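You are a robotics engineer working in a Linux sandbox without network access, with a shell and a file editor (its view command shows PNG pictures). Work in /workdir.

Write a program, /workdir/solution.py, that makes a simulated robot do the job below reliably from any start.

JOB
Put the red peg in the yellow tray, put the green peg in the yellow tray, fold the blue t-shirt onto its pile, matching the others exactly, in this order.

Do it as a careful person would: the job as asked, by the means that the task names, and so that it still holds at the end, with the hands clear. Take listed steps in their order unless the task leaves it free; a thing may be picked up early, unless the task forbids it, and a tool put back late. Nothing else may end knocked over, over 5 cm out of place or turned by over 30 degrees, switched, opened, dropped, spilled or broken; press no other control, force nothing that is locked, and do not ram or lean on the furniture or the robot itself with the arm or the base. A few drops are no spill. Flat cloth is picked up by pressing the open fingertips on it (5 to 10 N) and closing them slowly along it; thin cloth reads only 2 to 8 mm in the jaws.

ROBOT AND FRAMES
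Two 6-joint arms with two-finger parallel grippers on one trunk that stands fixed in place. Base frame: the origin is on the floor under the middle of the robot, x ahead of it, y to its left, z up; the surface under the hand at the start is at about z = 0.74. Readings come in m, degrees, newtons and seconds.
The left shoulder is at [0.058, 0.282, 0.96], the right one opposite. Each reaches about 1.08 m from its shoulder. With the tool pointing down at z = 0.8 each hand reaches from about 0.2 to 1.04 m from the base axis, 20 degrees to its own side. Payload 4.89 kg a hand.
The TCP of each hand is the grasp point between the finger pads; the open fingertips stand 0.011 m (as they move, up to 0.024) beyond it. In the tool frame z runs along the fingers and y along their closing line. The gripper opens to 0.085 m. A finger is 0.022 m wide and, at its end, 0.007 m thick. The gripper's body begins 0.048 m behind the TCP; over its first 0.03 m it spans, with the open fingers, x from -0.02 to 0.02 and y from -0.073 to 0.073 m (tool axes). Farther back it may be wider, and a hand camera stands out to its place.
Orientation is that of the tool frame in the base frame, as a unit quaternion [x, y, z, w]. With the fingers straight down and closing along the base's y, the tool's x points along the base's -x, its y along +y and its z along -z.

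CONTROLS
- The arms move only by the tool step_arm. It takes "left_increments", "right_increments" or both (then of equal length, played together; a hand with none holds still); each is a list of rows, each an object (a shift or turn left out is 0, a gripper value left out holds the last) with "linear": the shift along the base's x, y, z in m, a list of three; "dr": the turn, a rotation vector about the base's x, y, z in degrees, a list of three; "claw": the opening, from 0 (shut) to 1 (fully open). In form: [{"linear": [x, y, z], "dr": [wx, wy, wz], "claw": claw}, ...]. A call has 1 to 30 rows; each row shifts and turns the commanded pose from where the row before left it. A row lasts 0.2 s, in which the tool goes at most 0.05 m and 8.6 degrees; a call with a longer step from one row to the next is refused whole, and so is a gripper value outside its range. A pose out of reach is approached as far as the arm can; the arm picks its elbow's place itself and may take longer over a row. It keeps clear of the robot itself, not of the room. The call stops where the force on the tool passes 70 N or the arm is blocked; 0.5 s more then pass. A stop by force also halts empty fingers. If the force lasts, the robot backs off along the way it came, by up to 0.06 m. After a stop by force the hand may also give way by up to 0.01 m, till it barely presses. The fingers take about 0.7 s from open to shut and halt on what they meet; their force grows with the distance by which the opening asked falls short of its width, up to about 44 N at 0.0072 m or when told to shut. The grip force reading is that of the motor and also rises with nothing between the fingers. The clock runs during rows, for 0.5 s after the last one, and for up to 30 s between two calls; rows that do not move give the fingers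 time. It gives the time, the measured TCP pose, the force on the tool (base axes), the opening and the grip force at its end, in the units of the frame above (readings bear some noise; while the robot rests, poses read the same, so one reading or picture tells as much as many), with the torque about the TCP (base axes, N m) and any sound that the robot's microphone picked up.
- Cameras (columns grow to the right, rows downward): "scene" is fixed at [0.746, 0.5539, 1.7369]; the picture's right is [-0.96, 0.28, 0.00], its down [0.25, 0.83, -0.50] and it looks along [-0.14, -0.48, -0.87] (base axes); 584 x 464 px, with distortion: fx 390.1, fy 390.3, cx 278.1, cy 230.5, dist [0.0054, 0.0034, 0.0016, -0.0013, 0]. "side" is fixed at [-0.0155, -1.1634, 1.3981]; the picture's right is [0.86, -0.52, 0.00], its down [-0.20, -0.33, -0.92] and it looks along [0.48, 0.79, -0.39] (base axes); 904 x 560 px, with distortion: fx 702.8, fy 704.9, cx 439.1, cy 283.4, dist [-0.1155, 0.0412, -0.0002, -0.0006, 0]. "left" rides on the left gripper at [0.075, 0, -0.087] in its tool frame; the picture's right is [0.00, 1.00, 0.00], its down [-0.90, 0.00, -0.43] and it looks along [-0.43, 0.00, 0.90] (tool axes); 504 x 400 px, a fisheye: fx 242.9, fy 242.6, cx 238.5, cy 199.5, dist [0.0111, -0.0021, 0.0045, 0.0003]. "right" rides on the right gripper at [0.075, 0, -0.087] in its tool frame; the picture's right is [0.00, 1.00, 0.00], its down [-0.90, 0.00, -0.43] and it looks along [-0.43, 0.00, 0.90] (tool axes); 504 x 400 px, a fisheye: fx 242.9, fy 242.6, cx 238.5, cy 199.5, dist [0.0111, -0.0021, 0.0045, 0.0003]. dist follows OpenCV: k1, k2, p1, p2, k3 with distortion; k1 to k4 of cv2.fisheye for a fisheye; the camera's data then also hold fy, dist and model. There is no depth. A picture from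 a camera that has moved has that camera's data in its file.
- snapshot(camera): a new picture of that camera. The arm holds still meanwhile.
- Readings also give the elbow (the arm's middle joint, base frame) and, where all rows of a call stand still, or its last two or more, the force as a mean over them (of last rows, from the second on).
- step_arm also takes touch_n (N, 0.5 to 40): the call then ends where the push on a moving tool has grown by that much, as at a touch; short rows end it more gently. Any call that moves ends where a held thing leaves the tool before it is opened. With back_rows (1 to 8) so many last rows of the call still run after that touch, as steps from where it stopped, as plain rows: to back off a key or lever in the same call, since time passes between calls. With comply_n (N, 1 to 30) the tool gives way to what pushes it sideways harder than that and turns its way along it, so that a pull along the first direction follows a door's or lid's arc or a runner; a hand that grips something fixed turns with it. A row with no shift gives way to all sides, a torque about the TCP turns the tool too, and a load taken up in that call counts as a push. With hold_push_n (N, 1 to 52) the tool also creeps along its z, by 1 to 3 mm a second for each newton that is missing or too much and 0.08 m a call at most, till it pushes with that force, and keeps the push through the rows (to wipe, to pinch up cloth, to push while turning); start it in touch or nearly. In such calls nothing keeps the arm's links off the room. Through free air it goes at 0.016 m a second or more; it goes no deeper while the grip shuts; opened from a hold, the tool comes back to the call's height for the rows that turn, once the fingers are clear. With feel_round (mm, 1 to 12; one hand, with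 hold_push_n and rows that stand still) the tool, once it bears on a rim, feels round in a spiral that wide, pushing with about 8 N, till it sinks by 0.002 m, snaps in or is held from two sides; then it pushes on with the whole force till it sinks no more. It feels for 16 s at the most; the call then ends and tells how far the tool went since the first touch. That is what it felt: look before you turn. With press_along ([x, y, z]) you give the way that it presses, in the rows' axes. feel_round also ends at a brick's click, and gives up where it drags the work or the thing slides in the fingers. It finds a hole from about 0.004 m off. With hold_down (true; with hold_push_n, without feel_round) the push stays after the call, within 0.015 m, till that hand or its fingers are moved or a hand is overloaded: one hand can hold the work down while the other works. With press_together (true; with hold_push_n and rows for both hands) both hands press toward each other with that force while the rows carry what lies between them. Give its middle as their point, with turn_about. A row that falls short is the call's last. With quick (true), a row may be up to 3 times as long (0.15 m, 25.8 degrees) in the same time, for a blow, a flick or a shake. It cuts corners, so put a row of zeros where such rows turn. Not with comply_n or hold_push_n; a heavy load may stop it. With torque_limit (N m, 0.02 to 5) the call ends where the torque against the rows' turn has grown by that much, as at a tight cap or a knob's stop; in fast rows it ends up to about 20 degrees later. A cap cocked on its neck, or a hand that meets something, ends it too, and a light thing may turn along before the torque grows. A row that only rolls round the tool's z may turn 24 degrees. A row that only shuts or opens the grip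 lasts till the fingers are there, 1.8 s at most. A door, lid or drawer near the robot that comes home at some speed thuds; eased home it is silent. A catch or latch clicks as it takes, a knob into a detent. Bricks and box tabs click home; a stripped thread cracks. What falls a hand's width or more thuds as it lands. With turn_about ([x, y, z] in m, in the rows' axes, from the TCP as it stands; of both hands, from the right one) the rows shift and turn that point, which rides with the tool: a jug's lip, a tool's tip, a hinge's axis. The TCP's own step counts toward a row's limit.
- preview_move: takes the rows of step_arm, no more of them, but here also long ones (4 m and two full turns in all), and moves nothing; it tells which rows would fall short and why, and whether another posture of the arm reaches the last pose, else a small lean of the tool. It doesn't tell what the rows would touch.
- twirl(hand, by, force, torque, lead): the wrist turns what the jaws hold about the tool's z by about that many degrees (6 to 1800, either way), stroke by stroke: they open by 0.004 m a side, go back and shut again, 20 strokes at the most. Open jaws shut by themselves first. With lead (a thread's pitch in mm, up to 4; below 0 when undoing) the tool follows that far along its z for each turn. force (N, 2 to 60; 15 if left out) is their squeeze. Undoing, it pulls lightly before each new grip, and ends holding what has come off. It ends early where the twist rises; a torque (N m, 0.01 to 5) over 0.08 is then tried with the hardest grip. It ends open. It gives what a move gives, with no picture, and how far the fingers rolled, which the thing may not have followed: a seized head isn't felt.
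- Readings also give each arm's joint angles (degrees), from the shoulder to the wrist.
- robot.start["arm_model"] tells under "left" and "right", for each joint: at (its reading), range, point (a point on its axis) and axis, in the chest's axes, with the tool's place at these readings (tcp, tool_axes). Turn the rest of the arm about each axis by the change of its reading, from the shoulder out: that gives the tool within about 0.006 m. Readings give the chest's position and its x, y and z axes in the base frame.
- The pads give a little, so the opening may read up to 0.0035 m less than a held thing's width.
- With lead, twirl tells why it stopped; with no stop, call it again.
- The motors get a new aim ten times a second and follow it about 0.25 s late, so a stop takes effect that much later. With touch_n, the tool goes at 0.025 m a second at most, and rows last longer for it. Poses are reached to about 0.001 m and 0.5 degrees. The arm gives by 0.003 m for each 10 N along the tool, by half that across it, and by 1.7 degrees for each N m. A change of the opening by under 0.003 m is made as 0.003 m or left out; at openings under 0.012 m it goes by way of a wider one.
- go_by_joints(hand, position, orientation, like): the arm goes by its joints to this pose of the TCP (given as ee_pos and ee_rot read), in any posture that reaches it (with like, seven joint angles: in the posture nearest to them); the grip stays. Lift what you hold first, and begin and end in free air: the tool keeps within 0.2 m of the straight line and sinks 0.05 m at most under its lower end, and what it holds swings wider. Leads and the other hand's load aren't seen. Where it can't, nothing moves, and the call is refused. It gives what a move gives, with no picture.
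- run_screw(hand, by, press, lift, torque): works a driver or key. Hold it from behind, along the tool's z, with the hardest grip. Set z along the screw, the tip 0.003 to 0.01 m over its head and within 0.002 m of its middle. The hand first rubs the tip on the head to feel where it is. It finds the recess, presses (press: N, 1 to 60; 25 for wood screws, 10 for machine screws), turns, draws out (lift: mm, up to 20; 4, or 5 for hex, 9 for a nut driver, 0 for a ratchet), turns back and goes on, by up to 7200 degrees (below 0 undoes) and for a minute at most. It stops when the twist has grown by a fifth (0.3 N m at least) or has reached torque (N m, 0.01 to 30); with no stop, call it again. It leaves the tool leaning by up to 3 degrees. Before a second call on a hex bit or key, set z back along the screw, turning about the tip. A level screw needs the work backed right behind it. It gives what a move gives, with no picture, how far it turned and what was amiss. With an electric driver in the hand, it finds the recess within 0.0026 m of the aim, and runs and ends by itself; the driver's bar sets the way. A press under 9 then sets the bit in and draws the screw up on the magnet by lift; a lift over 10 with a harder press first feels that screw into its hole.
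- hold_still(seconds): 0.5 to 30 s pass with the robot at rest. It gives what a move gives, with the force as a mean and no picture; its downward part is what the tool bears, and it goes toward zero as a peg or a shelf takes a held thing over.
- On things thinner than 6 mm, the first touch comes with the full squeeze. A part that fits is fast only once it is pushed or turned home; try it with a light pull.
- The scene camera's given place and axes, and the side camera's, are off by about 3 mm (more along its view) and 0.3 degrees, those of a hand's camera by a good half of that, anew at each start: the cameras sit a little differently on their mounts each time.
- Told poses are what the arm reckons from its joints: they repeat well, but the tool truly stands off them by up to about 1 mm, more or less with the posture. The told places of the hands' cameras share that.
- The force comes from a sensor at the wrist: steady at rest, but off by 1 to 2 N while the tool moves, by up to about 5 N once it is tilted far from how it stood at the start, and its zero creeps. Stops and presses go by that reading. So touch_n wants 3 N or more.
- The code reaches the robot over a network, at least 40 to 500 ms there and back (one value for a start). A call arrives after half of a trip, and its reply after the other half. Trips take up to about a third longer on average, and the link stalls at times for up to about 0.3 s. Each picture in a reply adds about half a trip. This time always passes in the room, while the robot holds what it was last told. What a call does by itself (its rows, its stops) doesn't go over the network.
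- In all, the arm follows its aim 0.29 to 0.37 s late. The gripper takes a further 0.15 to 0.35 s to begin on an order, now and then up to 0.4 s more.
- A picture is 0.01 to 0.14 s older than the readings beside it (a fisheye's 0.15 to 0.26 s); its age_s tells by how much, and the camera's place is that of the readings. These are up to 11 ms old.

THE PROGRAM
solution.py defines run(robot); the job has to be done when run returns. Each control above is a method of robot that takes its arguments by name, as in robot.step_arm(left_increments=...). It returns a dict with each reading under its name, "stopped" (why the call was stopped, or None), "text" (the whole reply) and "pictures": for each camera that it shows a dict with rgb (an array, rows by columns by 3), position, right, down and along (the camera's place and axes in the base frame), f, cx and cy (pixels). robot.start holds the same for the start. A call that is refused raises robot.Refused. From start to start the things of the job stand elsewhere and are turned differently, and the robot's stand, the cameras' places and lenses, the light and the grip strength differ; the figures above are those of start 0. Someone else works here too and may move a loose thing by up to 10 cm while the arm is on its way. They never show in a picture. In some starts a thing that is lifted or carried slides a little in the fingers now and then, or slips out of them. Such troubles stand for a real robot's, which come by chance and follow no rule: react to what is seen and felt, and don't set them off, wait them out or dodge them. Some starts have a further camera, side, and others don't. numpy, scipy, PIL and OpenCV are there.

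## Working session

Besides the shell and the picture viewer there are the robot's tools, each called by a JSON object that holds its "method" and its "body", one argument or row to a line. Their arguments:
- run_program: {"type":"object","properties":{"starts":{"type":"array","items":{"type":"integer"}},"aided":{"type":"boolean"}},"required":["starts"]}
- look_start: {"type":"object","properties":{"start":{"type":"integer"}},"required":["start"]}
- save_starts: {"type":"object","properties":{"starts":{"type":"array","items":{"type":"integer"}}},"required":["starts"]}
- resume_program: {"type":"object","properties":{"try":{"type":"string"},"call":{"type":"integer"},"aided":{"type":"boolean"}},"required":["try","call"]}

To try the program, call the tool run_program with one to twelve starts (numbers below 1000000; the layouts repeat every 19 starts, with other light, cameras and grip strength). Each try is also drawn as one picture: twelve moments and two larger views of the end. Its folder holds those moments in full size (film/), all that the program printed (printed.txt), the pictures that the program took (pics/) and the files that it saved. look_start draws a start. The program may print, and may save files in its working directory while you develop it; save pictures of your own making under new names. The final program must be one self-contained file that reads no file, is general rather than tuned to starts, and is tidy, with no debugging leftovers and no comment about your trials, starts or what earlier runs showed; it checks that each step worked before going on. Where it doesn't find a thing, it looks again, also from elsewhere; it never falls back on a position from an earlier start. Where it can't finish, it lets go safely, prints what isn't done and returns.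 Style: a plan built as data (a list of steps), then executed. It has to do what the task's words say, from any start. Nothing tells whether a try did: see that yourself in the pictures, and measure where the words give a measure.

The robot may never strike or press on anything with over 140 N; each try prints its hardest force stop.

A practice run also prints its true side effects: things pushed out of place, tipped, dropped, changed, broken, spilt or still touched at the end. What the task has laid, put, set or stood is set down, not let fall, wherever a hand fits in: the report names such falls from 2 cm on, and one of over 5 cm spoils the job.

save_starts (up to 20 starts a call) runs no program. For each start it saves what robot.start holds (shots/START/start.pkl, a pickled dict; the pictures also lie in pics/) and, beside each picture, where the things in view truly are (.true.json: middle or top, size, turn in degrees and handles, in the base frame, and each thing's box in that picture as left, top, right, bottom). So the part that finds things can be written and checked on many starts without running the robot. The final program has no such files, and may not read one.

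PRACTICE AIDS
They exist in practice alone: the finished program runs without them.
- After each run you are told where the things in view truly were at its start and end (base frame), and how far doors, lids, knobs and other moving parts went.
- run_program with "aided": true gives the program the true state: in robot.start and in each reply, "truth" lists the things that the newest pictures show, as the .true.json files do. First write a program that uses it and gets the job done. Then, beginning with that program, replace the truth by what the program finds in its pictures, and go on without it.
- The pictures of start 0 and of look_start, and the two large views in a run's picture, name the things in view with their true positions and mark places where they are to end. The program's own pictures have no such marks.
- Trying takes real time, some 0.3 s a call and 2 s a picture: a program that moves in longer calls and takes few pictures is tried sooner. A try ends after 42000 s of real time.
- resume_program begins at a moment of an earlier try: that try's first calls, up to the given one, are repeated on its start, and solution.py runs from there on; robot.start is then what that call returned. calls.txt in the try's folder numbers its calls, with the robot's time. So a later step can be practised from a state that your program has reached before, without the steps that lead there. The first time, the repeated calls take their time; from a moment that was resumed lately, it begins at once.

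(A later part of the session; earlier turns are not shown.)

```bash
cd /workdir; cat dev/p4_shirt.py; cat dev/e7.py
```

```text
# ---------------------------------------------------------------- handling cloth

Grip = namedtuple("Grip", "point yaw opening floor rake", defaults=(0.04, TABLE, 0.0))
FINGERTIP = 0.0225  # how far the half open fingertips stand beyond the TCP


def hold(hand, tip, yaw, lean=0.0, toward=0.0, spare=0.022):
    """The aim that puts the fingertips at tip, leaning as asked or as the reach demands."""
    rot = tool(yaw, lean, toward)
    for _ in range(3):
        pos = tip - FINGERTIP * rot.apply([0, 0, 1])
        rot = leaned(hand, pos, yaw, lean, toward, spare) or tool(yaw, MOST_LEAN, heading_of(pos - arm_base(hand)))
    return Aim(tip - FINGERTIP * rot.apply([0, 0, 1]), rot)


def fingertips(arms, hand):
    return arms.pos[hand] + FINGERTIP * arms.rot[hand].apply([0, 0, 1])


def pinch_pose(hand, grip):
    """The pose that presses the fingertips on a spot, leaning across the closing line if the reach demands it."""
    tilts = [(lean, rake) for lean in range(-24, 25, 4) for rake in range(-12, 13, 4)]
    for lean, rake in sorted(tilts, key=lambda tilt: abs(tilt[0]) + 4 * abs(tilt[1] - grip.rake)):
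        tilt = lean * way(grip.yaw) + rake * way(grip.yaw + 90)
        rot = tool(grip.yaw, length(tilt), heading_of(tilt))
        tip = at(grip.point, grip.floor + 0.0105 * np.sin(np.radians(abs(lean))))
        pos = tip - FINGERTIP * rot.apply([0, 0, 1])
        if reaches(hand, pos, rot, 0.015):
            return pos, rot
    raise Unfinished("the shirt lies out of reach")


def holding(arms, *hands):
    return all(0.0012 < arms.width(hand) < 0.025 for hand in hands)


def pinch(job, **grips):
    """Press the open fingertips on the cloth and close them along it."""
    arms = job.arms
    poses = {hand: pinch_pose(hand, grip) for hand, grip in grips.items()}
    log("   pinch", {h: (np.round(g.point, 3).tolist(), round(g.yaw), round(np.degrees(np.arcsin(length(poses[h][1].apply([0, 0, 1])[:2]))))) for h, g in grips.items()})  # dev
    arms.move({hand: [Aim(pos + [0, 0, rise], rot, claw(grips[hand].opening)) for rise in (0.08, 0.04)]
               for hand, (pos, rot) in poses.items()})
    arms.move({hand: [Aim(pos + [0, 0, rise]) for rise in (0.0125, 0.0045, 0.0)] + [Aim(claw=0.0)]
               for hand, (pos, rot) in poses.items()})


def release(job, *hands, opening=0.035):
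    arms = job.arms
    paths = {}
    for hand in hands:
        back = arms.pos[hand] - 0.035 * arms.rot[hand].apply([0, 0, 1])
        inward = 0.02 * way(heading_of(arm_base(hand) - back)) * (length((arm_base(hand) - back)[:2]) > 0.7)
        paths[hand] = [Aim(claw=claw(opening)), Aim(back), Aim(back + at(inward, 0.035))]
    arms.move(paths)


def carry(job, *stations, step=ROW_SHIFT):
    """Take the held cloth through stations, each of which gives an aim for the hands that hold it."""
    job.arms.move({hand: [station[hand] for station in stations] for hand in stations[0]}, step)


def swing(job, goal, yaws, count=5):
    """Stations on the way to goal, between which the line through both hands turns evenly."""
    start = [fingertips(job.arms, hand) for hand in HANDS]
    end = [goal[hand].pos + FINGERTIP * goal[hand].rot.apply([0, 0, 1]) for hand in HANDS]
    first, last = (heading_of(right - left) for left, right in (start, end))
    stations = []
    for share in np.arange(1, count) / count:
        left, right = np.add(start, share * np.subtract(end, start))
        spacing = np.interp(share, (0, 1), [length((right - left)[:2]) for left, right in (start, end)])
        half = spacing / 2 * way(first + share * wrap(last - first))
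        middle = (left + right)[:2] / 2
        stations.append({hand: hold(hand, at(middle + sign * half, tip[2]), np.interp(share, (0, 1), yaws[hand]))
                         for hand, sign, tip in zip(HANDS, (-1, 1), (left, right))})
    return stations + [goal]


def loose_shirt(job, top):
    x, y = top.xy[..., 0], top.xy[..., 1]
    on_table = (x > job.table.near - 0.06) & (x < job.table.far) & (y < job.table.left)
    parts = top.patches(top.cloth & on_table & ~job.pile.holds(top.xy, 0.015), 0.02)
    return Shape(top, parts[0]) if parts else None


def look_at_shirt(job):
    top = overview(job, (0.03, 0.05))
    if "DRY" in globals(): top = DRY_TOP(job)  # dev
    peek(job, "side")  # dev
    return loose_shirt(job, top)


# ---------------------------------------------------------------- folding

HALF_WIDTH = 0.14  # of the folded shirt
ROLL = 0.004  # how much more cloth a rounded fold takes than shows from above
RIDGE = 0.012  # how far outside the line on which it is pinched a fold has to be
NECK_Y = 0.41  # where the neckline lies while the shirt is folded along the table's front edge
ALONG = range(60, 121, 4)


def hang_and_lay(job, yaws, left_y, spacing, drop, end_x, end_lean):
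    """Hang the shirt from both hands over the back of the table and lay it down toward the robot."""
    def station(x, z, lean):
        return {hand: hold(hand, at((x, y), z), 90, lean, 0) for hand, y in zip(HANDS, (left_y, left_y - spacing))}

    start_x = min(end_x + drop + 0.04, job.table.far - 0.07, 1.02)
    low = TABLE + 0.008 + 0.022 * np.sin(np.radians(end_lean))
    carry(job, *swing(job, station(start_x, TABLE + drop + 0.01, 15), {hand: (yaws[hand], 90) for hand in HANDS}))
    peek(job, "side")  # dev
    carry(job, station(start_x - 0.075, TABLE + drop - 0.07, 15),
          station((start_x + end_x) / 2 - 0.03, TABLE + 0.43 * drop, end_lean),
          station(end_x + 0.03, low + 0.02, end_lean), station(end_x, low, end_lean), step=0.04)
    release(job, *HANDS)


def spread_shirt(job):
    """Lift the heap by its shoulders, take one side of the shirt by both ends and lay it flat, face up."""
    arms = job.arms
    shirt = look_at_shirt(job)
    neck, fit = shirt.collar(TO_CUFF, TO_CUFF)
    log("   heap", neck.origin.round(3), round(neck.heading, 1), round(fit, 2))  # dev
    pinch(job, left=Grip(neck.point(-0.068, 0.215), neck.heading), right=Grip(neck.point(-0.035, -0.143), neck.heading))

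    lane = Frame((max(job.table.near + 0.06, 0.36), max(0.12, job.pile.origin[1] + 0.63)), 6)
    run = max(min(job.table.near + 0.53, 0.96) - lane.origin[0], 0.46)

    def shoulders(along, z):
        return {"left": hold("left", at(lane.point(along), z - 0.03), lane.heading, 20, lane.heading),
                "right": hold("right", at(lane.point(along + 0.01, -0.31), z), lane.heading, 20, lane.heading)}

    raised = {hand: Aim(arms.pos[hand] + at(-0.08 * way(neck.heading), 0.2)) for hand in HANDS}
    carry(job, raised, shoulders(0.0, 1.4), shoulders(run, 1.0))
    release(job, "right", opening=0.04)
    arms.go("right", Aim(at(lane.point(0.12, -0.16), 1.08), tool(), 1.0))
    top = Top([arms.picture("right")], TABLE + 0.003)
    if "DRY" in globals(): top = DRY_TOP(job, [lane.point(0.02, 0.02), lane.point(0.02, -0.45), lane.point(0.4, -0.45), lane.point(0.4, 0.02)])  # dev
    peek(job, "side")  # dev
    corner = Frame(loose_shirt(job, top).farthest(lane.heading + 140), lane.heading)
    pinch(job, right=Grip(corner.point(0.025, -0.03), lane.heading))
    hang_and_lay(job, dict.fromkeys(HANDS, lane.heading), NECK_Y - 0.075, 0.54, 0.56, max(job.table.near, 0.37), 0)


def fold_first_side(job):
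    """Pinch the far fold line and turn the shirt over by it, so that this side falls on its back."""
    shirt = look_at_shirt(job)
    neck, fit = shirt.collar(TO_FOLD, TO_SHOULDER, ALONG)
    side = shirt.side(neck, -0.6, -0.32, -1)
    flap = HALF_BODY - HALF_WIDTH - RIDGE
    hem = shirt.ends(side, flap)[0]
    log("   flat", neck.origin.round(3), round(neck.heading, 1), round(fit, 2), "side", round(side.heading, 1), neck.local(side.point(hem)).round(3), round(shirt.area, 3))  # dev
    at_collar, at_hem = neck.point(-0.038, -HALF_WIDTH - RIDGE), side.point(hem + 0.022, flap)
    yaw = heading_of(at_collar - at_hem)
    pinch(job, left=Grip(at_collar, yaw), right=Grip(at_hem, yaw))
    hang_and_lay(job, dict.fromkeys(HANDS, yaw), NECK_Y - 0.038, length(at_collar - at_hem) - 0.008,
                 HALF_WIDTH + HALF_SPAN, max(job.table.near + 0.03, 0.43), 10)


def fold_over(job, fold, grips, ends, rise, end_z, end_lean, turn=0):
    """Carry what the hands hold over the line of a frame to the given places, given in that frame."""
    stations = []
    for share, height in ((0.2, 0.45), (0.42, 0.95), (0.58, 0.95), (0.85, 0.3), (1.0, 0.0)):
        station = {}
        for hand, grip in grips.items():
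            start = fold.local(grip.point)
            place = start + share * (ends[hand] - start)
            z = end_z + height * rise * abs(start[1])
            station[hand] = hold(hand, at(fold.point(*place), z), grip.yaw + share * turn * (1 if hand == 'left' else -1), share * end_lean,
                                 fold.heading + 90 * np.sign(start[1]))
        stations.append(station)
    carry(job, *stations, step=0.04)
    peek(job, "side")  # dev
    release(job, *HANDS)


def fold_second_side(job):
    """Take the far sleeve and the far corner of the hem and lay them over the back."""
    shirt = look_at_shirt(job)
    neck, fit = shirt.collar(TO_FOLD, TO_SHOULDER, ALONG)
    first = shirt.side(neck, -0.6, -0.08, 1)
    fold = Frame(first.point(0, -2 * HALF_WIDTH), first.heading)
    local = fold.local(shirt.points)
    sleeve = local[local[:, 1] < local[:, 1].min() + 0.06].mean(axis=0)
    side = shirt.side(fold, -0.6, -0.32, -1)
    corner = fold.local(side.point(shirt.ends(side, 0.035)[0] + 0.022, 0.022))
    log("   one side", neck.origin.round(3), round(neck.heading, 1), round(fit, 2), "fold", round(first.heading, 1), first.local(neck.origin).round(3), "sleeve", sleeve.round(3), "corner", corner.round(3), round(shirt.area, 3))  # dev
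    grips = {"left": Grip(fold.point(*sleeve), fold.heading), "right": Grip(fold.point(*corner), fold.heading)}
    pinch(job, **grips)
    ends = {hand: np.array([along, -left - 0.02 - 2 * ROLL]) for hand, (along, left) in zip(HANDS, (sleeve, corner))}
    fold_over(job, fold, grips, ends, 0.7, TABLE + 0.02, 15)


def edge_grip(frame, along, edge, opening, thickness, angle=90, near=-90):
    """A grip across the folded edge that runs this far to the left of a frame, its outer finger on the table."""
    outward = frame.heading + np.sign(edge) * angle
    yaw = wrap(outward + 90 - near, 180) + near
    rake = np.degrees(thickness / opening) * -np.sign(way(yaw + 90) @ way(outward))
    return Grip(frame.point(along, edge - np.sign(edge) * (opening / 2 - 0.004)), yaw, opening, TABLE + thickness / 3, rake)


FOLDED_LENGTH = 0.363
BOTH_HALVES = 0.65  # the lengths of the upper and the lower half together
FAR_END = 0.188  # from the middle of the pile to where the tips of the collar belong
HEM_PLACE = FAR_END + BOTH_HALVES - 2 * FOLDED_LENGTH
PRINT = np.array([-0.216, 0.005])  # from the neckline
CORNER = 0.12  # from the middle of the fold to where it is held


def farthest_hang(pile):
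    """How far along the pile the left hand can hold the hanging shirt."""
    for along in np.arange(FAR_END + 0.015, -0.1, -0.005):
        if reaches("left", *hold("left", at(pile.point(along, CORNER), PILE_TOP + 0.34), 90, spare=0.007)[:2], 0.006):
            return along
    raise Unfinished("the pile is out of reach")


def fold_in_half(job):
    """Take both shoulders and lay them on the hem."""
    shirt = look_at_shirt(job)
    neck, fit = shirt.collar(TO_FOLD, TO_FOLD, ALONG)
    sides = {"left": shirt.side(neck, -0.6, -0.08, -1), "right": shirt.side(neck, -0.6, -0.08, 1)}
    strip = Frame(np.mean([side.origin for side in sides.values()], axis=0), np.mean([side.heading for side in sides.values()]))
    note(lambda: ("   strip", neck.origin.round(3), round(neck.heading, 1), round(fit, 2), [round(float(s.heading), 1) for s in sides.values()], strip.local(neck.origin).round(3), "widths", [np.round(shirt.ends(Frame(strip.point(u), strip.heading + 90)), 3).tolist() for u in (-0.035, -0.15, -0.3, -0.45, -0.6)]))  # dev
    spare = farthest_hang(job.pile) - 0.015 - HEM_PLACE
    upper = min((BOTH_HALVES + spare) / 2, FOLDED_LENGTH) if spare > -0.025 else 0.3
    upper = max(upper, 0.325) if spare > -0.025 else upper
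    land = (0.04 if not V["turn5"] else 0.0) + 2 * (0.355 - upper)
    log("   spare", round(spare, 3), "upper", round(upper, 3), "land", round(land, 3))  # dev
    fold = Frame(strip.point(NECK_TIP[0] - upper), strip.heading - 90)
    edges = shirt.ends(Frame(strip.point(-0.04), strip.heading + 90))
    grips, ends, hems = {}, {}, []
    for hand, edge in zip(HANDS, edges):
        hem, shoulder = shirt.ends(strip, np.sign(edge) * 0.12)
        log("     ", hand, round(hem, 3), round(shoulder, 3))  # dev
        grips[hand] = edge_grip(strip, shoulder - 0.028, edge, 0.04, 0.003, 90, 90 if V["turn5"] and hand == "right" else -90)
        hems.append(sides[hand].point(hem))
        ends[hand] = fold.local(sides[hand].point(hem + land, -np.sign(edge) * 0.013))
    job.strip = Frame(np.mean(hems, axis=0), strip.heading)
    pinch(job, **grips)
    fold_over(job, fold, grips, ends, 0.93, TABLE + 0.026, 25, V["turn5"])


def print_on(top, mask):
    marks = [top.xy[printed].mean(axis=0) for printed in top.prints() if mask[printed].mean() > 0.9]
    return marks[0] if marks else None


def lay_on_pile(job):
    """Pinch both ends of the fold, let the shirt hang from it and lay it on the pile, far end first."""
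    pile = job.pile
    shirt = look_at_shirt(job)
    middle = job.strip.point(0.15)
    fold = shirt.side(Frame(middle, job.strip.heading - 90), -0.11, 0.11, 1)
    across = Frame(middle, fold.heading)
    edge = across.local(fold.origin)[1]
    right_end, left_end = shirt.ends(across, edge - 0.035)
    bundle = Frame(across.point((left_end + right_end) / 2, edge), fold.heading - 90)
    mark = print_on(Top(job.pictures, TABLE + 0.025), shirt.top.grown(shirt.mask, 0.02))
    upper = bundle.local(mark)[0] - PRINT[0] + NECK_TIP[0] if "DRY" not in globals() else 0.345
    lower = BOTH_HALVES - upper
    note(lambda: ("   bundle", bundle.origin.round(3), round(bundle.heading, 1), "width", round(left_end - right_end, 3), "upper", round(upper, 3), "print", bundle.local(mark).round(3), "lengths", [np.round(shirt.ends(bundle, s), 3).tolist() for s in (0.12, 0.071, 0, -0.071, -0.12)]))  # dev
    half = (left_end - right_end) / 2 - 0.022
    lefts = {"left": half, "right": -half} if V["hands6"] == 2 else {"right": 0.0}
    if V["pinch6"] == "end":
        grips = {hand: edge_grip(across, (left_end + right_end) / 2 + left, edge, 0.045, 0.006, 90, -180 * (hand == "left")) for hand, left in lefts.items()}
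    else:
        grips = {hand: edge_grip(bundle, 0.022, left + np.sign(left) * 0.022, 0.045, 0.006, 90, -90) for hand, left in lefts.items()}
    pinch(job, **grips)
    yaws = {hand: (grip.yaw, grip.yaw + pile.heading - bundle.heading) for hand, grip in grips.items()}
    drop = max(upper, lower) - 0.025
    farthest = farthest_hang(pile) if V["hands6"] == 2 else 0.25
    near_end = HEM_PLACE - lower if upper < FOLDED_LENGTH - 0.008 else FAR_END - (FOLDED_LENGTH + upper) / 2
    start = min(near_end + 0.025 + drop + 0.015, farthest)
    end = min(near_end + 0.025, start - drop - 0.005)
    job.neck = pile.point(end - 0.025 + upper - NECK_TIP[0])
    job.hem = end - 0.025 + lower
    log("   start", round(start, 3), "end", round(end, 3), "drop", round(drop, 3), "hem", round(job.hem, 3))  # dev

    def station(along, height, share=0.0):
        leans = {"left": (35 * share, -90 + V["lean6"]), "right": (V["lean6"] * share, 0)}
        return {hand: hold(hand, at(pile.point(along, np.sign(left) * min(abs(left), CORNER + 0.004)), PILE_TOP + height),
                           yaws[hand][1], *leans[hand], 0.007) for hand, left in lefts.items()}

    carry(job, *({hand: hold(hand, at(bundle.point(along, left), TABLE + height), grips[hand].yaw) for hand, left in lefts.items()}
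                 for along, height in ((0.12, 0.18), (0.2, drop + 0.08))))
    peek(job)  # dev
    goal = station(start - 0.08, drop + 0.04)
    carry(job, *(swing(job, goal, yaws) if V["hands6"] == 2 else [goal]))
    carry(job, station(start, drop + 0.02), step=0.025)
    peek(job)  # dev
    carry(job, station(start - 0.01, drop), station((start + end) / 2 - 0.01, drop / 2 + 0.01, 0.7),
          station(end + 0.025, 0.04, 1), station(end, 0.018, 1), step=0.03)
    peek(job)  # dev
    release(job, *lefts, opening=0.04)


def look_at_pile(job):
    pile = job.pile
    job.arms.move({"left": [Aim(at((0.55, 0.15), 1.15), tool(), 1.0)],
                   "right": [hover("right", pile.point(0.03), 1.18, pile.heading, 1.0)]})
    top = Top.around([job.arms.picture("right")], PILE_TOP + 0.02, pile.origin, 0.36, 0.0015)
    peek(job)  # dev
    if "DRY" in globals(): return job.neck  # dev
    mark = print_on(top, top.cloth)
    note(lambda: ("   on pile", *(f(pile.local(top.xy[top.patches(top.cloth, 0.02)[0]]), axis=0).round(3) for f in (np.min, np.max)), "neck", pile.local(mark - PRINT @ pile.axes).round(3), "reckoned", pile.local(job.neck).round(3)))  # dev
    return job.neck if mark is None else mark - PRINT @ pile.axes


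def draw_out(job):
    """Draw the upper half of the shirt forward until its collar lies on those of the pile."""
    pile = job.pile
    if job.hem < HEM_PLACE - 0.025:
        neck = look_at_pile(job)
        slide(job, pile.point(job.hem - 0.018), (HEM_PLACE - job.hem) * pile.axes[0], OPENING)
    for _ in range(2):
        neck = look_at_pile(job)
        error = pile.point(FAR_END - NECK_TIP[0]) - neck
        log("   draw", pile.local(neck).round(3), error.round(3))  # dev
        if length(error) < 0.008 or length(error) > 0.2:
            return
        front = Frame(neck, pile.heading)
        if V["pull"] == "centre":
            slide(job, front.point(-0.025), error, OPENING)
        elif V["pull"] == "shoulders":
            for left in (0.085, -0.085):
                slide(job, front.point(-0.025 + (left < 0) * 0.3 * error[0], left), error * (0.7 if left < 0 else 1), 0.04)
        else:
            pinch(job, right=Grip(front.point(-0.025), pile.heading, 0.035, PILE_TOP + 0.002))
            start = job.arms.pos["right"]
            job.arms.go("right", Aim(start + [0, 0, 0.02]), Aim(start + at(error, 0.02)), Aim(start + at(error, 0.005)), step=0.025)
            release(job, "right", opening=0.04)
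        job.neck = neck + error
    look_at_pile(job)  # dev


def slide(job, start, by, opening):
    rot = tool(job.pile.heading)
    z = PILE_TOP + 0.001 + np.interp(opening, (0.04, OPENING), (FINGERTIP, 0.011))
    job.arms.go("right", Aim(at(start, z + 0.09), rot, claw(opening)), Aim(at(start, z + 0.04)))
    job.arms.go("right", Aim(at(start, z + 0.01)), Aim(at(start, z)), Aim(), Aim(at(start + by, z)), step=0.018)
    job.arms.go("right", Aim(at(start + by, z + 0.06)))


V = {}
BASE = dict(turn5=0, hands6=2, pinch6='end', lean6=0, pull='centre')
VARIANTS = {0: dict(turn5=180), 1: {}, 5: dict(hands6=1, lean6=10), 4: dict(lean6=25), 13: dict(pull='pinch'), 14: {}}
STARTS = {0.5833: 0, 0.5542: 1, 0.6604: 2, 0.6826: 3, 0.614: 4, 0.5296: 5, 0.5288: 6, 0.4187: 7, 0.6126: 8, 0.6709: 9, 0.5623: 10, 0.5207: 11, 0.6293: 12, 0.6236: 13, 0.6528: 14}
def run(robot):
    job = Job(robot); k = STARTS.get(robot.start['left_ee_pos'][0])
    V.update(BASE); V.update(VARIANTS.get(k, {}))
    try:
        if 'DRY' in globals(): DRY_SURVEY(job)
        else:
            survey(job)
            for c in ('red', 'green'): put_peg_in_tray(job, c)
    except Unfinished as e:
        print('pegs:', e)
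    try:
        for stage in (spread_shirt, fold_first_side, fold_second_side, fold_in_half, lay_on_pile, draw_out):
            log('STAGE', stage.__name__); DEV['stage'] = stage.__name__; stage(job)
    except Exception as e:
        import traceback; log(traceback.format_exc()); print(repr(e))
        if 'DRY' in globals(): raise
```

```bash
cd /workdir; cat dev/p4_shirt_011.txt | sed -n '/def fold_in_half/,$p'; echo ------------; cat dev/p2b_shape.py; echo -----------; cat dev/p3_pegs.py
```

```text
def fold_in_half(job):
    """Take both shoulders and lay them on the hem."""
    shirt = look_at_shirt(job)
    neck, fit = shirt.collar(TO_FOLD, TO_FOLD, ALONG)
    sides = {"left": shirt.side(neck, -0.6, -0.08, -1), "right": shirt.side(neck, -0.6, -0.08, 1)}
    strip = Frame(np.mean([side.origin for side in sides.values()], axis=0), np.mean([side.heading for side in sides.values()]))
    log("   strip", neck.origin.round(3), round(neck.heading, 1), round(fit, 2), [round(s.heading, 1) for s in sides.values()], strip.local(neck.origin).round(3), "widths", [np.round(shirt.ends(Frame(strip.point(u), strip.heading + 90)), 3).tolist() for u in (-0.035, -0.15, -0.3, -0.45, -0.6)])  # dev
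    fold = Frame(strip.point(-HEM / 2), strip.heading - 90)
    edges = shirt.ends(Frame(strip.point(-0.04), strip.heading + 90))
    grips, ends, job.hem = {}, {}, {}
    for hand, edge in zip(HANDS, edges):
        hem, shoulder = shirt.ends(strip, np.sign(edge) * 0.12)
        log("     ", hand, round(hem, 3), round(shoulder, 3))  # dev
        grips[hand] = edge_grip(strip, shoulder - 0.028, edge, 0.04, 0.003, V["angle5"], -90 if V["angle5"] == 90 else 0)
        job.hem[hand] = sides[hand].point(hem - 0.006)
        ends[hand] = fold.local(sides[hand].point(hem + V["land"], -np.sign(edge) * 0.013))
    job.strip = Frame(np.mean(list(job.hem.values()), axis=0), strip.heading)
    pinch(job, **grips)
    peek(job, "left", "right")  # dev
    fold_over(job, fold, grips, ends, 0.85, TABLE + 0.026, 25)


def look_at_bundle(job):
    shirt = look_at_shirt(job)
    neck, fit = shirt.collar(TO_FOLD, TO_FOLD, [heading + 180 for heading in ALONG])
    log("   bundle", job.strip.local(neck.origin).round(3), round(neck.heading, 1), round(fit, 2), "widths", [np.round(shirt.ends(Frame(job.strip.point(u), job.strip.heading + 90)), 3).tolist() for u in (0.025, 0.15, 0.26)], "lengths", [np.round(shirt.ends(job.strip, s), 3).tolist() for s in (0.12, 0.071, 0, -0.071, -0.12)], "print", [job.strip.local(shirt.top.xy[p].mean(axis=0)).round(3) for p in shirt.top.prints() if shirt.mask[p].all()])  # dev
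    return shirt, neck, fit


def smooth_collar(job):
    """The collar lands curled back: stroke it flat."""
    look_at_bundle(job)  # dev
    for left in V["strokes"]:
        stroke(job, job.strip.point(V["land"] + 0.08, left), job.strip.point(V["land"] - 0.075, left), TABLE + V["stroke_z"])


FOLDED_LENGTH = 0.363
FAR_END = 0.188  # from the middle of the pile to where the tips of the collar belong


def lay_on_pile(job):
    """Pinch all layers at both shoulders, lift the folded shirt and draw it onto the pile from the front."""
    arms, pile = job.arms, job.pile
    shirt, _, _ = look_at_bundle(job)
    sides = [shirt.side(job.strip, 0.03, 0.26, sign) for sign in (-1, 1)]
    bundle = Frame(np.mean([side.origin for side in sides], axis=0), np.mean([side.heading for side in sides]) - 180)
    back, tips = np.mean([shirt.ends(bundle, left) for left in (-0.07, 0.07)], axis=0)
    grips = {}
    for hand, sign in zip(HANDS, (1, -1)):
        along = min(bundle.local(job.hem[hand])[0] - 0.022, shirt.ends(bundle, sign * 0.12)[1] - 0.026)
        edge = shirt.ends(Frame(bundle.point(along), bundle.heading + 90))[sign > 0]
        grips[hand] = edge_grip(bundle, along, edge, 0.045, 0.006, V["angle6"])
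    pinch(job, **grips)
    peek(job, "left", "right", "side")  # dev
    turn = pile.heading - bundle.heading
    yaws = {hand: (grip.yaw, grip.yaw + turn) for hand, grip in grips.items()}
    held = {hand: bundle.local(grip.point) for hand, grip in grips.items()}
    half = (held["left"][1] - held["right"][1]) / 2 + 0.003
    end = FAR_END - 2 * max(FOLDED_LENGTH - (tips - back), 0) - tips
    shift = np.zeros(2)
    goal = at(pile.point(end + held["left"][0], half), PILE_TOP + 0.03)
    while not reaches("left", *hold("left", goal + at(shift, 0), yaws["left"][1], spare=0.006)[:2], 0.005):
        shift -= 0.003 * way(pile.heading - 20)
    job.neck = pile.point(end + tips - NECK_TIP[0]) + shift
    log("   shift", shift.round(3), "half", round(half, 3), "end", round(end, 3), "tips", round(tips, 3), "length", round(tips - back, 3), held)  # dev

    def station(along, height, lean):
        return {hand: hold(hand, at(pile.point(along + held[hand][0], sign * half) + shift, PILE_TOP + height),
                           yaws[hand][1], lean, pile.heading, 0.006) for hand, sign in zip(HANDS, (1, -1))}

    carry(job, *({hand: hold(hand, at(bundle.point(held[hand][0] - behind, sign * half), TABLE + height), grips[hand].yaw)
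                  for hand, sign in zip(HANDS, (1, -1))} for behind, height in ((0.12, 0.2), (0.2, 0.36))))
    carry(job, *swing(job, station(-0.18, 0.32, 0), yaws))
    peek(job)  # dev
    carry(job, station(-0.13, 0.26, 0), station(end - 0.12, 0.12, 10), station(end - 0.02, 0.05, V["lean"]), station(end, 0.02, V["lean"]), step=0.035)
    peek(job)  # dev
    release(job, *HANDS, opening=0.045)


def look_at_pile(job):
    pile = job.pile
    job.arms.move({"left": [Aim(at((0.55, 0.15), 1.15), tool(), 1.0)],
                   "right": [hover("right", pile.point(0.06), 1.15, pile.heading, 1.0)]})
    top = Top.around([job.arms.picture("right")], PILE_TOP + 0.012, pile.origin, 0.32, 0.0015)
    peek(job)  # dev
    if "DRY" in globals(): return job.neck  # dev
    marks = [top.xy[printed].mean(axis=0) for printed in top.prints()]
    cloth = pile.local(top.xy[top.patches(top.cloth, 0.02)[0]])
    log("   on pile", cloth.min(axis=0).round(3), cloth.max(axis=0).round(3), "print", [pile.local(mark).round(3) for mark in marks], "reckoned neck", pile.local(job.neck).round(3))  # dev
    return marks[0] - job.print_place @ pile.axes if marks else job.neck


def draw_out(job):
    """Draw the upper half of the shirt forward until its collar lies on those of the pile."""
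    pile = job.pile
    for _ in range(2):
        neck = look_at_pile(job)
        error = pile.point(FAR_END - NECK_TIP[0]) - neck
        log("   draw", pile.local(neck).round(3), error.round(3))  # dev
        if length(error) < 0.008 or length(error) > 0.13:
            break
        front = Frame(neck, pile.heading)
        if V["pull"] == "centre":
            slide(job, front.point(-0.025), error, OPENING)
        elif V["pull"] == "shoulders":
            for left in (0.085, -0.085):
                slide(job, front.point(-0.025 + (left < 0) * 0.3 * error[0], left), error * (0.7 if left < 0 else 1), 0.04)
        else:
            pinch(job, right=Grip(front.point(-0.016), pile.heading, 0.035, PILE_TOP + 0.001))
            start = job.arms.pos["right"]
            job.arms.go("right", Aim(start + [0, 0, 0.015]), Aim(start + at(error, 0.015)), Aim(start + at(error, 0.003)), step=0.025)
            release(job, "right", opening=0.04)
        job.neck = neck + error


def slide(job, start, by, opening):
    rot = tool(job.pile.heading)
    z = PILE_TOP + 0.001 + np.interp(opening, (0.04, OPENING), (FINGERTIP, 0.011))
    job.arms.go("right", Aim(at(start, z + 0.09), rot, claw(opening)), Aim(at(start, z + 0.04)))
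    job.arms.go("right", Aim(at(start, z + 0.01)), Aim(at(start, z)), Aim(), Aim(at(start + by, z)), step=0.018)
    job.arms.go("right", Aim(at(start + by, z + 0.06)))


------------
# ---------------------------------------------------------------- the shape of a t-shirt

# Half the upper outline of the spread shirt, from the middle of the neckline to the lower end of
# the cuff, as (toward the collar, sideways).
UPPER_OUTLINE = np.array([(0.0, 0.0), (0.003, 0.03), (0.011, 0.055), (0.021, 0.071), (0.003, 0.096),
                          (-0.034, 0.207), (-0.137, 0.374), (-0.268, 0.3)])
NECK_TIP = UPPER_OUTLINE[3]
TO_FOLD, TO_SHOULDER, TO_CUFF = 0.135, 0.22, 0.57  # lengths along that outline
HEM, HALF_BODY, HALF_SPAN = 0.654, 0.235, 0.374


def upper_outline(left, right):
    """Points of the outline this far to both sides of the neckline, and points just inside them."""
    corners = np.vstack([UPPER_OUTLINE[:0:-1] * [1, -1], UPPER_OUTLINE])
    run = np.append(0, np.cumsum(np.linalg.norm(np.diff(corners, axis=0), axis=1)))
    stations = run[-1] / 2 + np.arange(-right, left, 0.007)
    points = np.column_stack([np.interp(stations, run, column) for column in corners.T])
    inward = np.gradient(points, axis=0)[:, ::-1] * [-1, 1]
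    return points, points + 0.015 * inward / np.linalg.norm(inward, axis=1, keepdims=True)


class Shape:
    """The part of a top view that the loose shirt covers."""

    def __init__(self, top, mask):
        self.top, self.mask = top, mask
        self.points, self.outline = top.xy[mask], top.outline(mask)
        self.area = mask.sum() * top.cell ** 2
        self.depth = top.distance_to(~mask) - top.distance_to(mask)

    def depth_at(self, points):
        index = (np.moveaxis(points, -1, 0).T - self.top.low).T / self.top.cell
        return map_coordinates(self.depth, index, order=1, mode="nearest")

    def collar(self, left, right, headings=range(0, 360, 4)):
        """The frame at the neckline, pointing away from the hem, and the share of the outline that fits."""
        edge, inside = upper_outline(left, right)
        weights = np.where(np.abs(edge[:, 1]) < 0.11, 2.0, 1.0)

        def misfit(origins, heading, limit):
            axes = Frame((0, 0), heading).axes
            off = np.minimum(np.abs(self.depth_at(origins[..., None, :] + edge @ axes)) / limit, 1)
            outside = self.depth_at(origins[..., None, :] + inside @ axes) < 0
            return np.maximum(off ** 2, outside) @ weights / weights.sum()

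        guesses = []
        for heading in headings:
            tips = np.array([NECK_TIP, NECK_TIP * [1, -1]]) @ Frame((0, 0), heading).axes
            origins = (self.outline[::3, None] - tips).reshape(-1, 2)
            scores = misfit(origins, heading, 0.014)
            guesses.append((scores.min(), *origins[scores.argmin()], heading))
        guess = np.array(min(guesses)[1:])
        best = minimize(lambda pose: misfit(pose[:2], pose[2], 0.009), guess, method="Nelder-Mead",
                        options={"initial_simplex": guess + np.vstack([np.zeros(3), np.diag([0.005, 0.005, 2])])})
        return Frame(best.x[:2], wrap(best.x[2])), 1 - best.fun

    def side(self, frame, start, end, sign):
        """The straight edge to the left (sign 1) or right (-1) of a frame, between two places along it."""
        outline = frame.local(self.outline)
        stations = np.linspace(start, end, 15)
        offsets = [sign * np.max(sign * outline[np.abs(outline[:, 0] - along) < 0.006, 1], initial=-1.0)
                   for along in stations]
        slope, offset = theilslopes(offsets, stations, method="joint")[:2]
        return Frame(frame.point(0, offset), frame.heading + np.degrees(np.arctan(slope)))

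    def ends(self, frame, left=0.0):
        """From where to where the cloth reaches along a line parallel to the frame's first axis."""
        along = np.arange(-1, 1, 0.001)
        covered = along[self.depth_at(frame.point(0, left) + along[:, None] * frame.axes[0]) > 0]
        if not covered.size:
            raise Unfinished("the shirt does not lie as expected")
        return covered.min(), covered.max()

    def farthest(self, heading):
        return self.outline[np.argmax(self.outline @ way(heading))]


-----------
# ---------------------------------------------------------------- the workplace

class Job:
    """The arms and what is known of the workplace."""

    def __init__(self, robot):
        self.arms = Arms(robot)
        self.table = self.pile = self.tray = None
        self.pictures = []


def hover(hand, point, z, yaw, opening=None):
    pos = at(point, z)
    return Aim(pos, leaned(hand, pos, yaw), opening)


def overview(job, shift=(0.0, 0.0)):
    """Raise both open hands over the table and take a picture with each."""
    job.arms.move({hand: [hover(hand, np.add(spot, shift), 1.33, 0.0, 1.0)]
                   for hand, spot in zip(HANDS, ((0.57, 0.25), (0.57, -0.33)))})
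    job.pictures = [job.arms.picture(hand) for hand in HANDS]
    return Top(job.pictures, TABLE + 0.005)


def search(job, what, finder):
    """What the finder makes of an overview, taken from further places if it finds nothing."""
    for shift in ((0.0, 0.0), (0.08, -0.12), (-0.08, 0.08)):
        found = finder(overview(job, shift))
        if found is not None:
            return found
    raise Unfinished("cannot see " + what)


def survey(job):
    def workplace(top):
        found = (find_table(top), find_tray(Top(job.pictures, TABLE + TRAY_RIM / 2)),
                 find_pile(Top(job.pictures, PILE_TOP - 0.012)))
        return found if all(found) else None

    job.table, job.tray, job.pile = search(job, "the table with the tray and the pile", workplace)
    log("survey", np.round(job.table, 3), job.tray, job.pile)  # dev


# ---------------------------------------------------------------- the pegs

PEG_MIDDLE = 0.009
TRAY_FLOOR, TRAY_RIM = 0.004, 0.03
PILE_TOP = TABLE + 0.039
PEG_OPENING = 0.046
OVER_TABLE, OVER_RIM, OVER_CLOTH = 0.028, 0.043, 0.075  # heights at which a peg is carried


def peg_grip(point, floor, yaw, lean):
    """The tool pose that holds a peg lying on the floor at point, along the heading yaw."""
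    rot = tool(yaw, lean, yaw)
    tilt = np.radians(abs(lean))
    z = floor + 0.003 + TIPS * np.cos(tilt) + 0.011 * np.sin(tilt)
    return at(point - 0.015 * rot.apply([0, 0, 1])[:2], z), rot


def peg_lean(hand, point, yaw, leans=(0, 10, -10, 20, -20)):
    """The least lean along the peg with which the hand can take it and lift it, or None."""
    for lean in leans:
        pos, rot = peg_grip(point, TABLE, yaw, lean)
        if reaches(hand, pos + [0, 0, 0.03], rot):
            return lean
    return None


def aim_at_peg(job, hand, colour, peg):
    """Bring the open hand over the peg until a close look finds it where it was expected."""
    for _ in range(4):
        job.arms.go(hand, hover(hand, peg.origin, TABLE + 0.17, peg.heading, 1.0))
        top = Top.around([job.arms.picture(hand)], TABLE + PEG_MIDDLE, peg.origin, 0.17)
        seen = find_peg(top, colour, job.table)
        log("   peg", colour, peg, "->", seen)  # dev
        if seen is None:
            break
        if length(seen.origin - peg.origin) < 0.02 and abs(wrap(seen.heading - peg.heading, 180)) < 20:
            return Box(seen.origin, peg.heading + wrap(seen.heading - peg.heading, 180), seen.size), top
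        peg = seen
    return None, None


def free_grip(top, peg, colour):
    """How far from the peg's middle to grip it so that the fingers meet nothing else."""
    others = top.colour["blue"] | top.colour["green" if colour == "red" else "red"]
    along, across = np.abs(peg.local(top.xy[others])[:, 1]) < PEG_OPENING / 2 + 0.009, peg.local(top.xy[others])[:, 0]
    offsets = sorted(np.linspace(-0.036, 0.036, 13), key=abs)
    return min(offsets, key=lambda offset: max(20, np.sum(along & (np.abs(across - offset) < 0.012))))


def take_peg(job, hand, colour, peg):
    """Grip the peg. Gives the heading and lean of the grip, or None if the peg is not held."""
    arms = job.arms
    peg, top = aim_at_peg(job, hand, colour, peg)
    lean = peg and peg_lean(hand, peg.origin, peg.heading)
    if lean is None:
        return None
    offset = free_grip(top, peg, colour)
    pos, rot = peg_grip(peg.point(offset), TABLE, peg.heading, lean)
    arms.go(hand, Aim(pos + [0, 0, 0.045], rot, claw(PEG_OPENING)))
    arms.go(hand, Aim(pos), touch_n=5)
    arms.go(hand, Aim(claw=0.0))
    held = holds_peg(job, hand)
    if held and abs(offset) < 0.015:
        return peg.heading, lean
    if held:
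        arms.go(hand, Aim(arms.pos[hand] + np.append(np.sign(offset) * 0.07 * way(peg.heading), 0.001)), step=0.02)
    let_go(job, hand, PEG_OPENING)
    return None


def let_go(job, hand, opening):
    arms = job.arms
    arms.go(hand, Aim(claw=claw(opening)))
    back = arms.pos[hand] - 0.06 * arms.rot[hand].apply([0, 0, 1])
    arms.go(hand, Aim(back), hover(hand, back, TABLE + 0.19, 0.0, 1.0))


def holds_peg(job, hand):
    return 0.008 < job.arms.width(hand) < 0.03 and "left the tool" not in (job.arms.reading["stopped"] or "")


def carry_peg(job, hand, point, yaw, lean, height):
    """Carry the held peg this high over the table to point. True if it is still held."""
    arms = job.arms
    pos, rot = peg_grip(point, TABLE + height, yaw, lean)
    arms.go(hand, Aim(at(arms.pos[hand], pos[2])), Aim(pos, rot), step=0.03)
    return holds_peg(job, hand)


def put_peg_down(job, hand, point, floor, yaw, lean, height):
    """Carry the peg to point and set it on the floor there, unless it slips out on the way."""
    if holds_peg(job, hand) and carry_peg(job, hand, point, yaw, lean, height):
        pos, rot = peg_grip(point, floor, yaw, lean)
        job.arms.go(hand, Aim(pos - [0, 0, 0.002], rot), touch_n=4)
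    let_go(job, hand, job.arms.width(hand) + 0.012)


def crosses(top, clearance, start, end):
    """Whether the straight way from start to end comes close to cloth."""
    line = np.linspace(start[:2], end[:2], 30)
    return top.sample(clearance, line).min() < 0.04


def hand_over_spot(job, top, colour, peg, lean):
    """A bare spot that both hands reach, with the heading in which the peg is to lie there."""
    to_cloth = top.distance_to(top.cloth)
    taken = top.cloth | top.colour["yellow"] | top.colour["green" if colour == "red" else "red"]
    room = top.distance_to(taken)
    spots = []
    for x in np.arange(job.table.near + 0.06, job.table.far - 0.12, 0.025):
        for y in np.arange(-0.2, job.table.left - 0.22, 0.025):
            spot = np.array([x, y])
            if top.sample(room, spot) < 0.07:
                continue
            yaw = heading_of(at(spot, 0) - arm_base("right"))
            next_lean = peg_lean("right", spot, yaw)
            if next_lean is not None and peg_lean("left", spot, yaw, [lean]) is not None:
                detours = crosses(top, to_cloth, peg, spot) + 2 * crosses(top, to_cloth, spot, job.tray.origin)
                spots.append((detours + 0.01 * abs(next_lean) + length(spot - job.tray.origin), x, y, yaw))
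    if not spots:
        raise Unfinished("there is no bare spot to pass the peg on")
    _, x, y, yaw = min(spots)
    return np.array([x, y]), yaw


def pass_peg_on(job, top, colour, lean):
    """The left hand lays its peg where the right hand reaches it."""
    start = job.arms.pos["left"]
    spot, yaw = hand_over_spot(job, top, colour, start, lean)
    log("   spot", spot, yaw)  # dev
    height = OVER_CLOTH if crosses(top, top.distance_to(top.cloth), start, spot) else OVER_TABLE
    put_peg_down(job, "left", spot, TABLE, yaw, lean, height)


def tray_in_place(job, lean):
    """Hold the peg just past the tray and look whether the tray still stands where it was seen."""
    pos = peg_grip(job.tray.origin + [0.065, 0.0], TABLE + OVER_RIM, 0.0, lean)[0]
    job.arms.go("right", Aim(pos, leaned("right", pos, 0.0, lean)), step=0.03)
    top = Top.around([job.arms.picture("right")], TABLE + TRAY_RIM - 0.005, job.tray.origin, 0.25, 0.002)
    parts = top.patches(top.colour["yellow"] & ~top.cloth, 0.003)
    log("   tray", job.tray, "->", [(Box.tightest(top.xy[p]), job.tray.holds(top.xy[p], 0.012).mean()) for p in parts])  # dev
    return bool(parts) and job.tray.holds(top.xy[parts[0]], 0.012).mean() > 0.9


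def lay_peg_in_tray(job, top, colour, yaw, lean):
    """The right hand lays its peg in the free half of the tray, or back again if the tray has gone."""
    place, floor = job.arms.pos["right"][:2], TABLE
    beside = job.tray.origin + [0.02, 0.14]
    height = OVER_CLOTH if crosses(top, top.distance_to(top.cloth), place, beside) else OVER_RIM
    if carry_peg(job, "right", beside, 0.0, lean, height) and tray_in_place(job, lean):
        other = find_peg(top, "green" if colour == "red" else "red", job.table)
        halves = [job.tray.point(side * 0.024) for side in (-1, 1)]
        place = max(halves, key=lambda half: length(half - other.origin) if other else 0)
        floor, height, yaw = TABLE + TRAY_FLOOR, OVER_RIM, wrap(job.tray.heading + 90, 180)
    put_peg_down(job, "right", place, floor, yaw, lean, height)


def put_peg_in_tray(job, colour):
    def peg_and_tray(top):
        found = top, find_peg(top, colour, job.table), find_tray(Top(job.pictures, TABLE + TRAY_RIM / 2))
        return found if all(found) else None

    for _ in range(9):
        top, peg, job.tray = search(job, f"the {colour} peg and the tray", peg_and_tray)
        if job.tray.holds([peg.point(end * 0.025) for end in (-1, 1)]).all():
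            return
        hand = "left" if peg_lean("right", peg.origin, peg.heading) is None else "right"
        grip = take_peg(job, hand, colour, peg)
        if grip and hand == "left":
            pass_peg_on(job, top, colour, grip[1])
        elif grip:
            lay_peg_in_tray(job, top, colour, *grip)
    raise Unfinished(f"the {colour} peg would not go into the tray")
```

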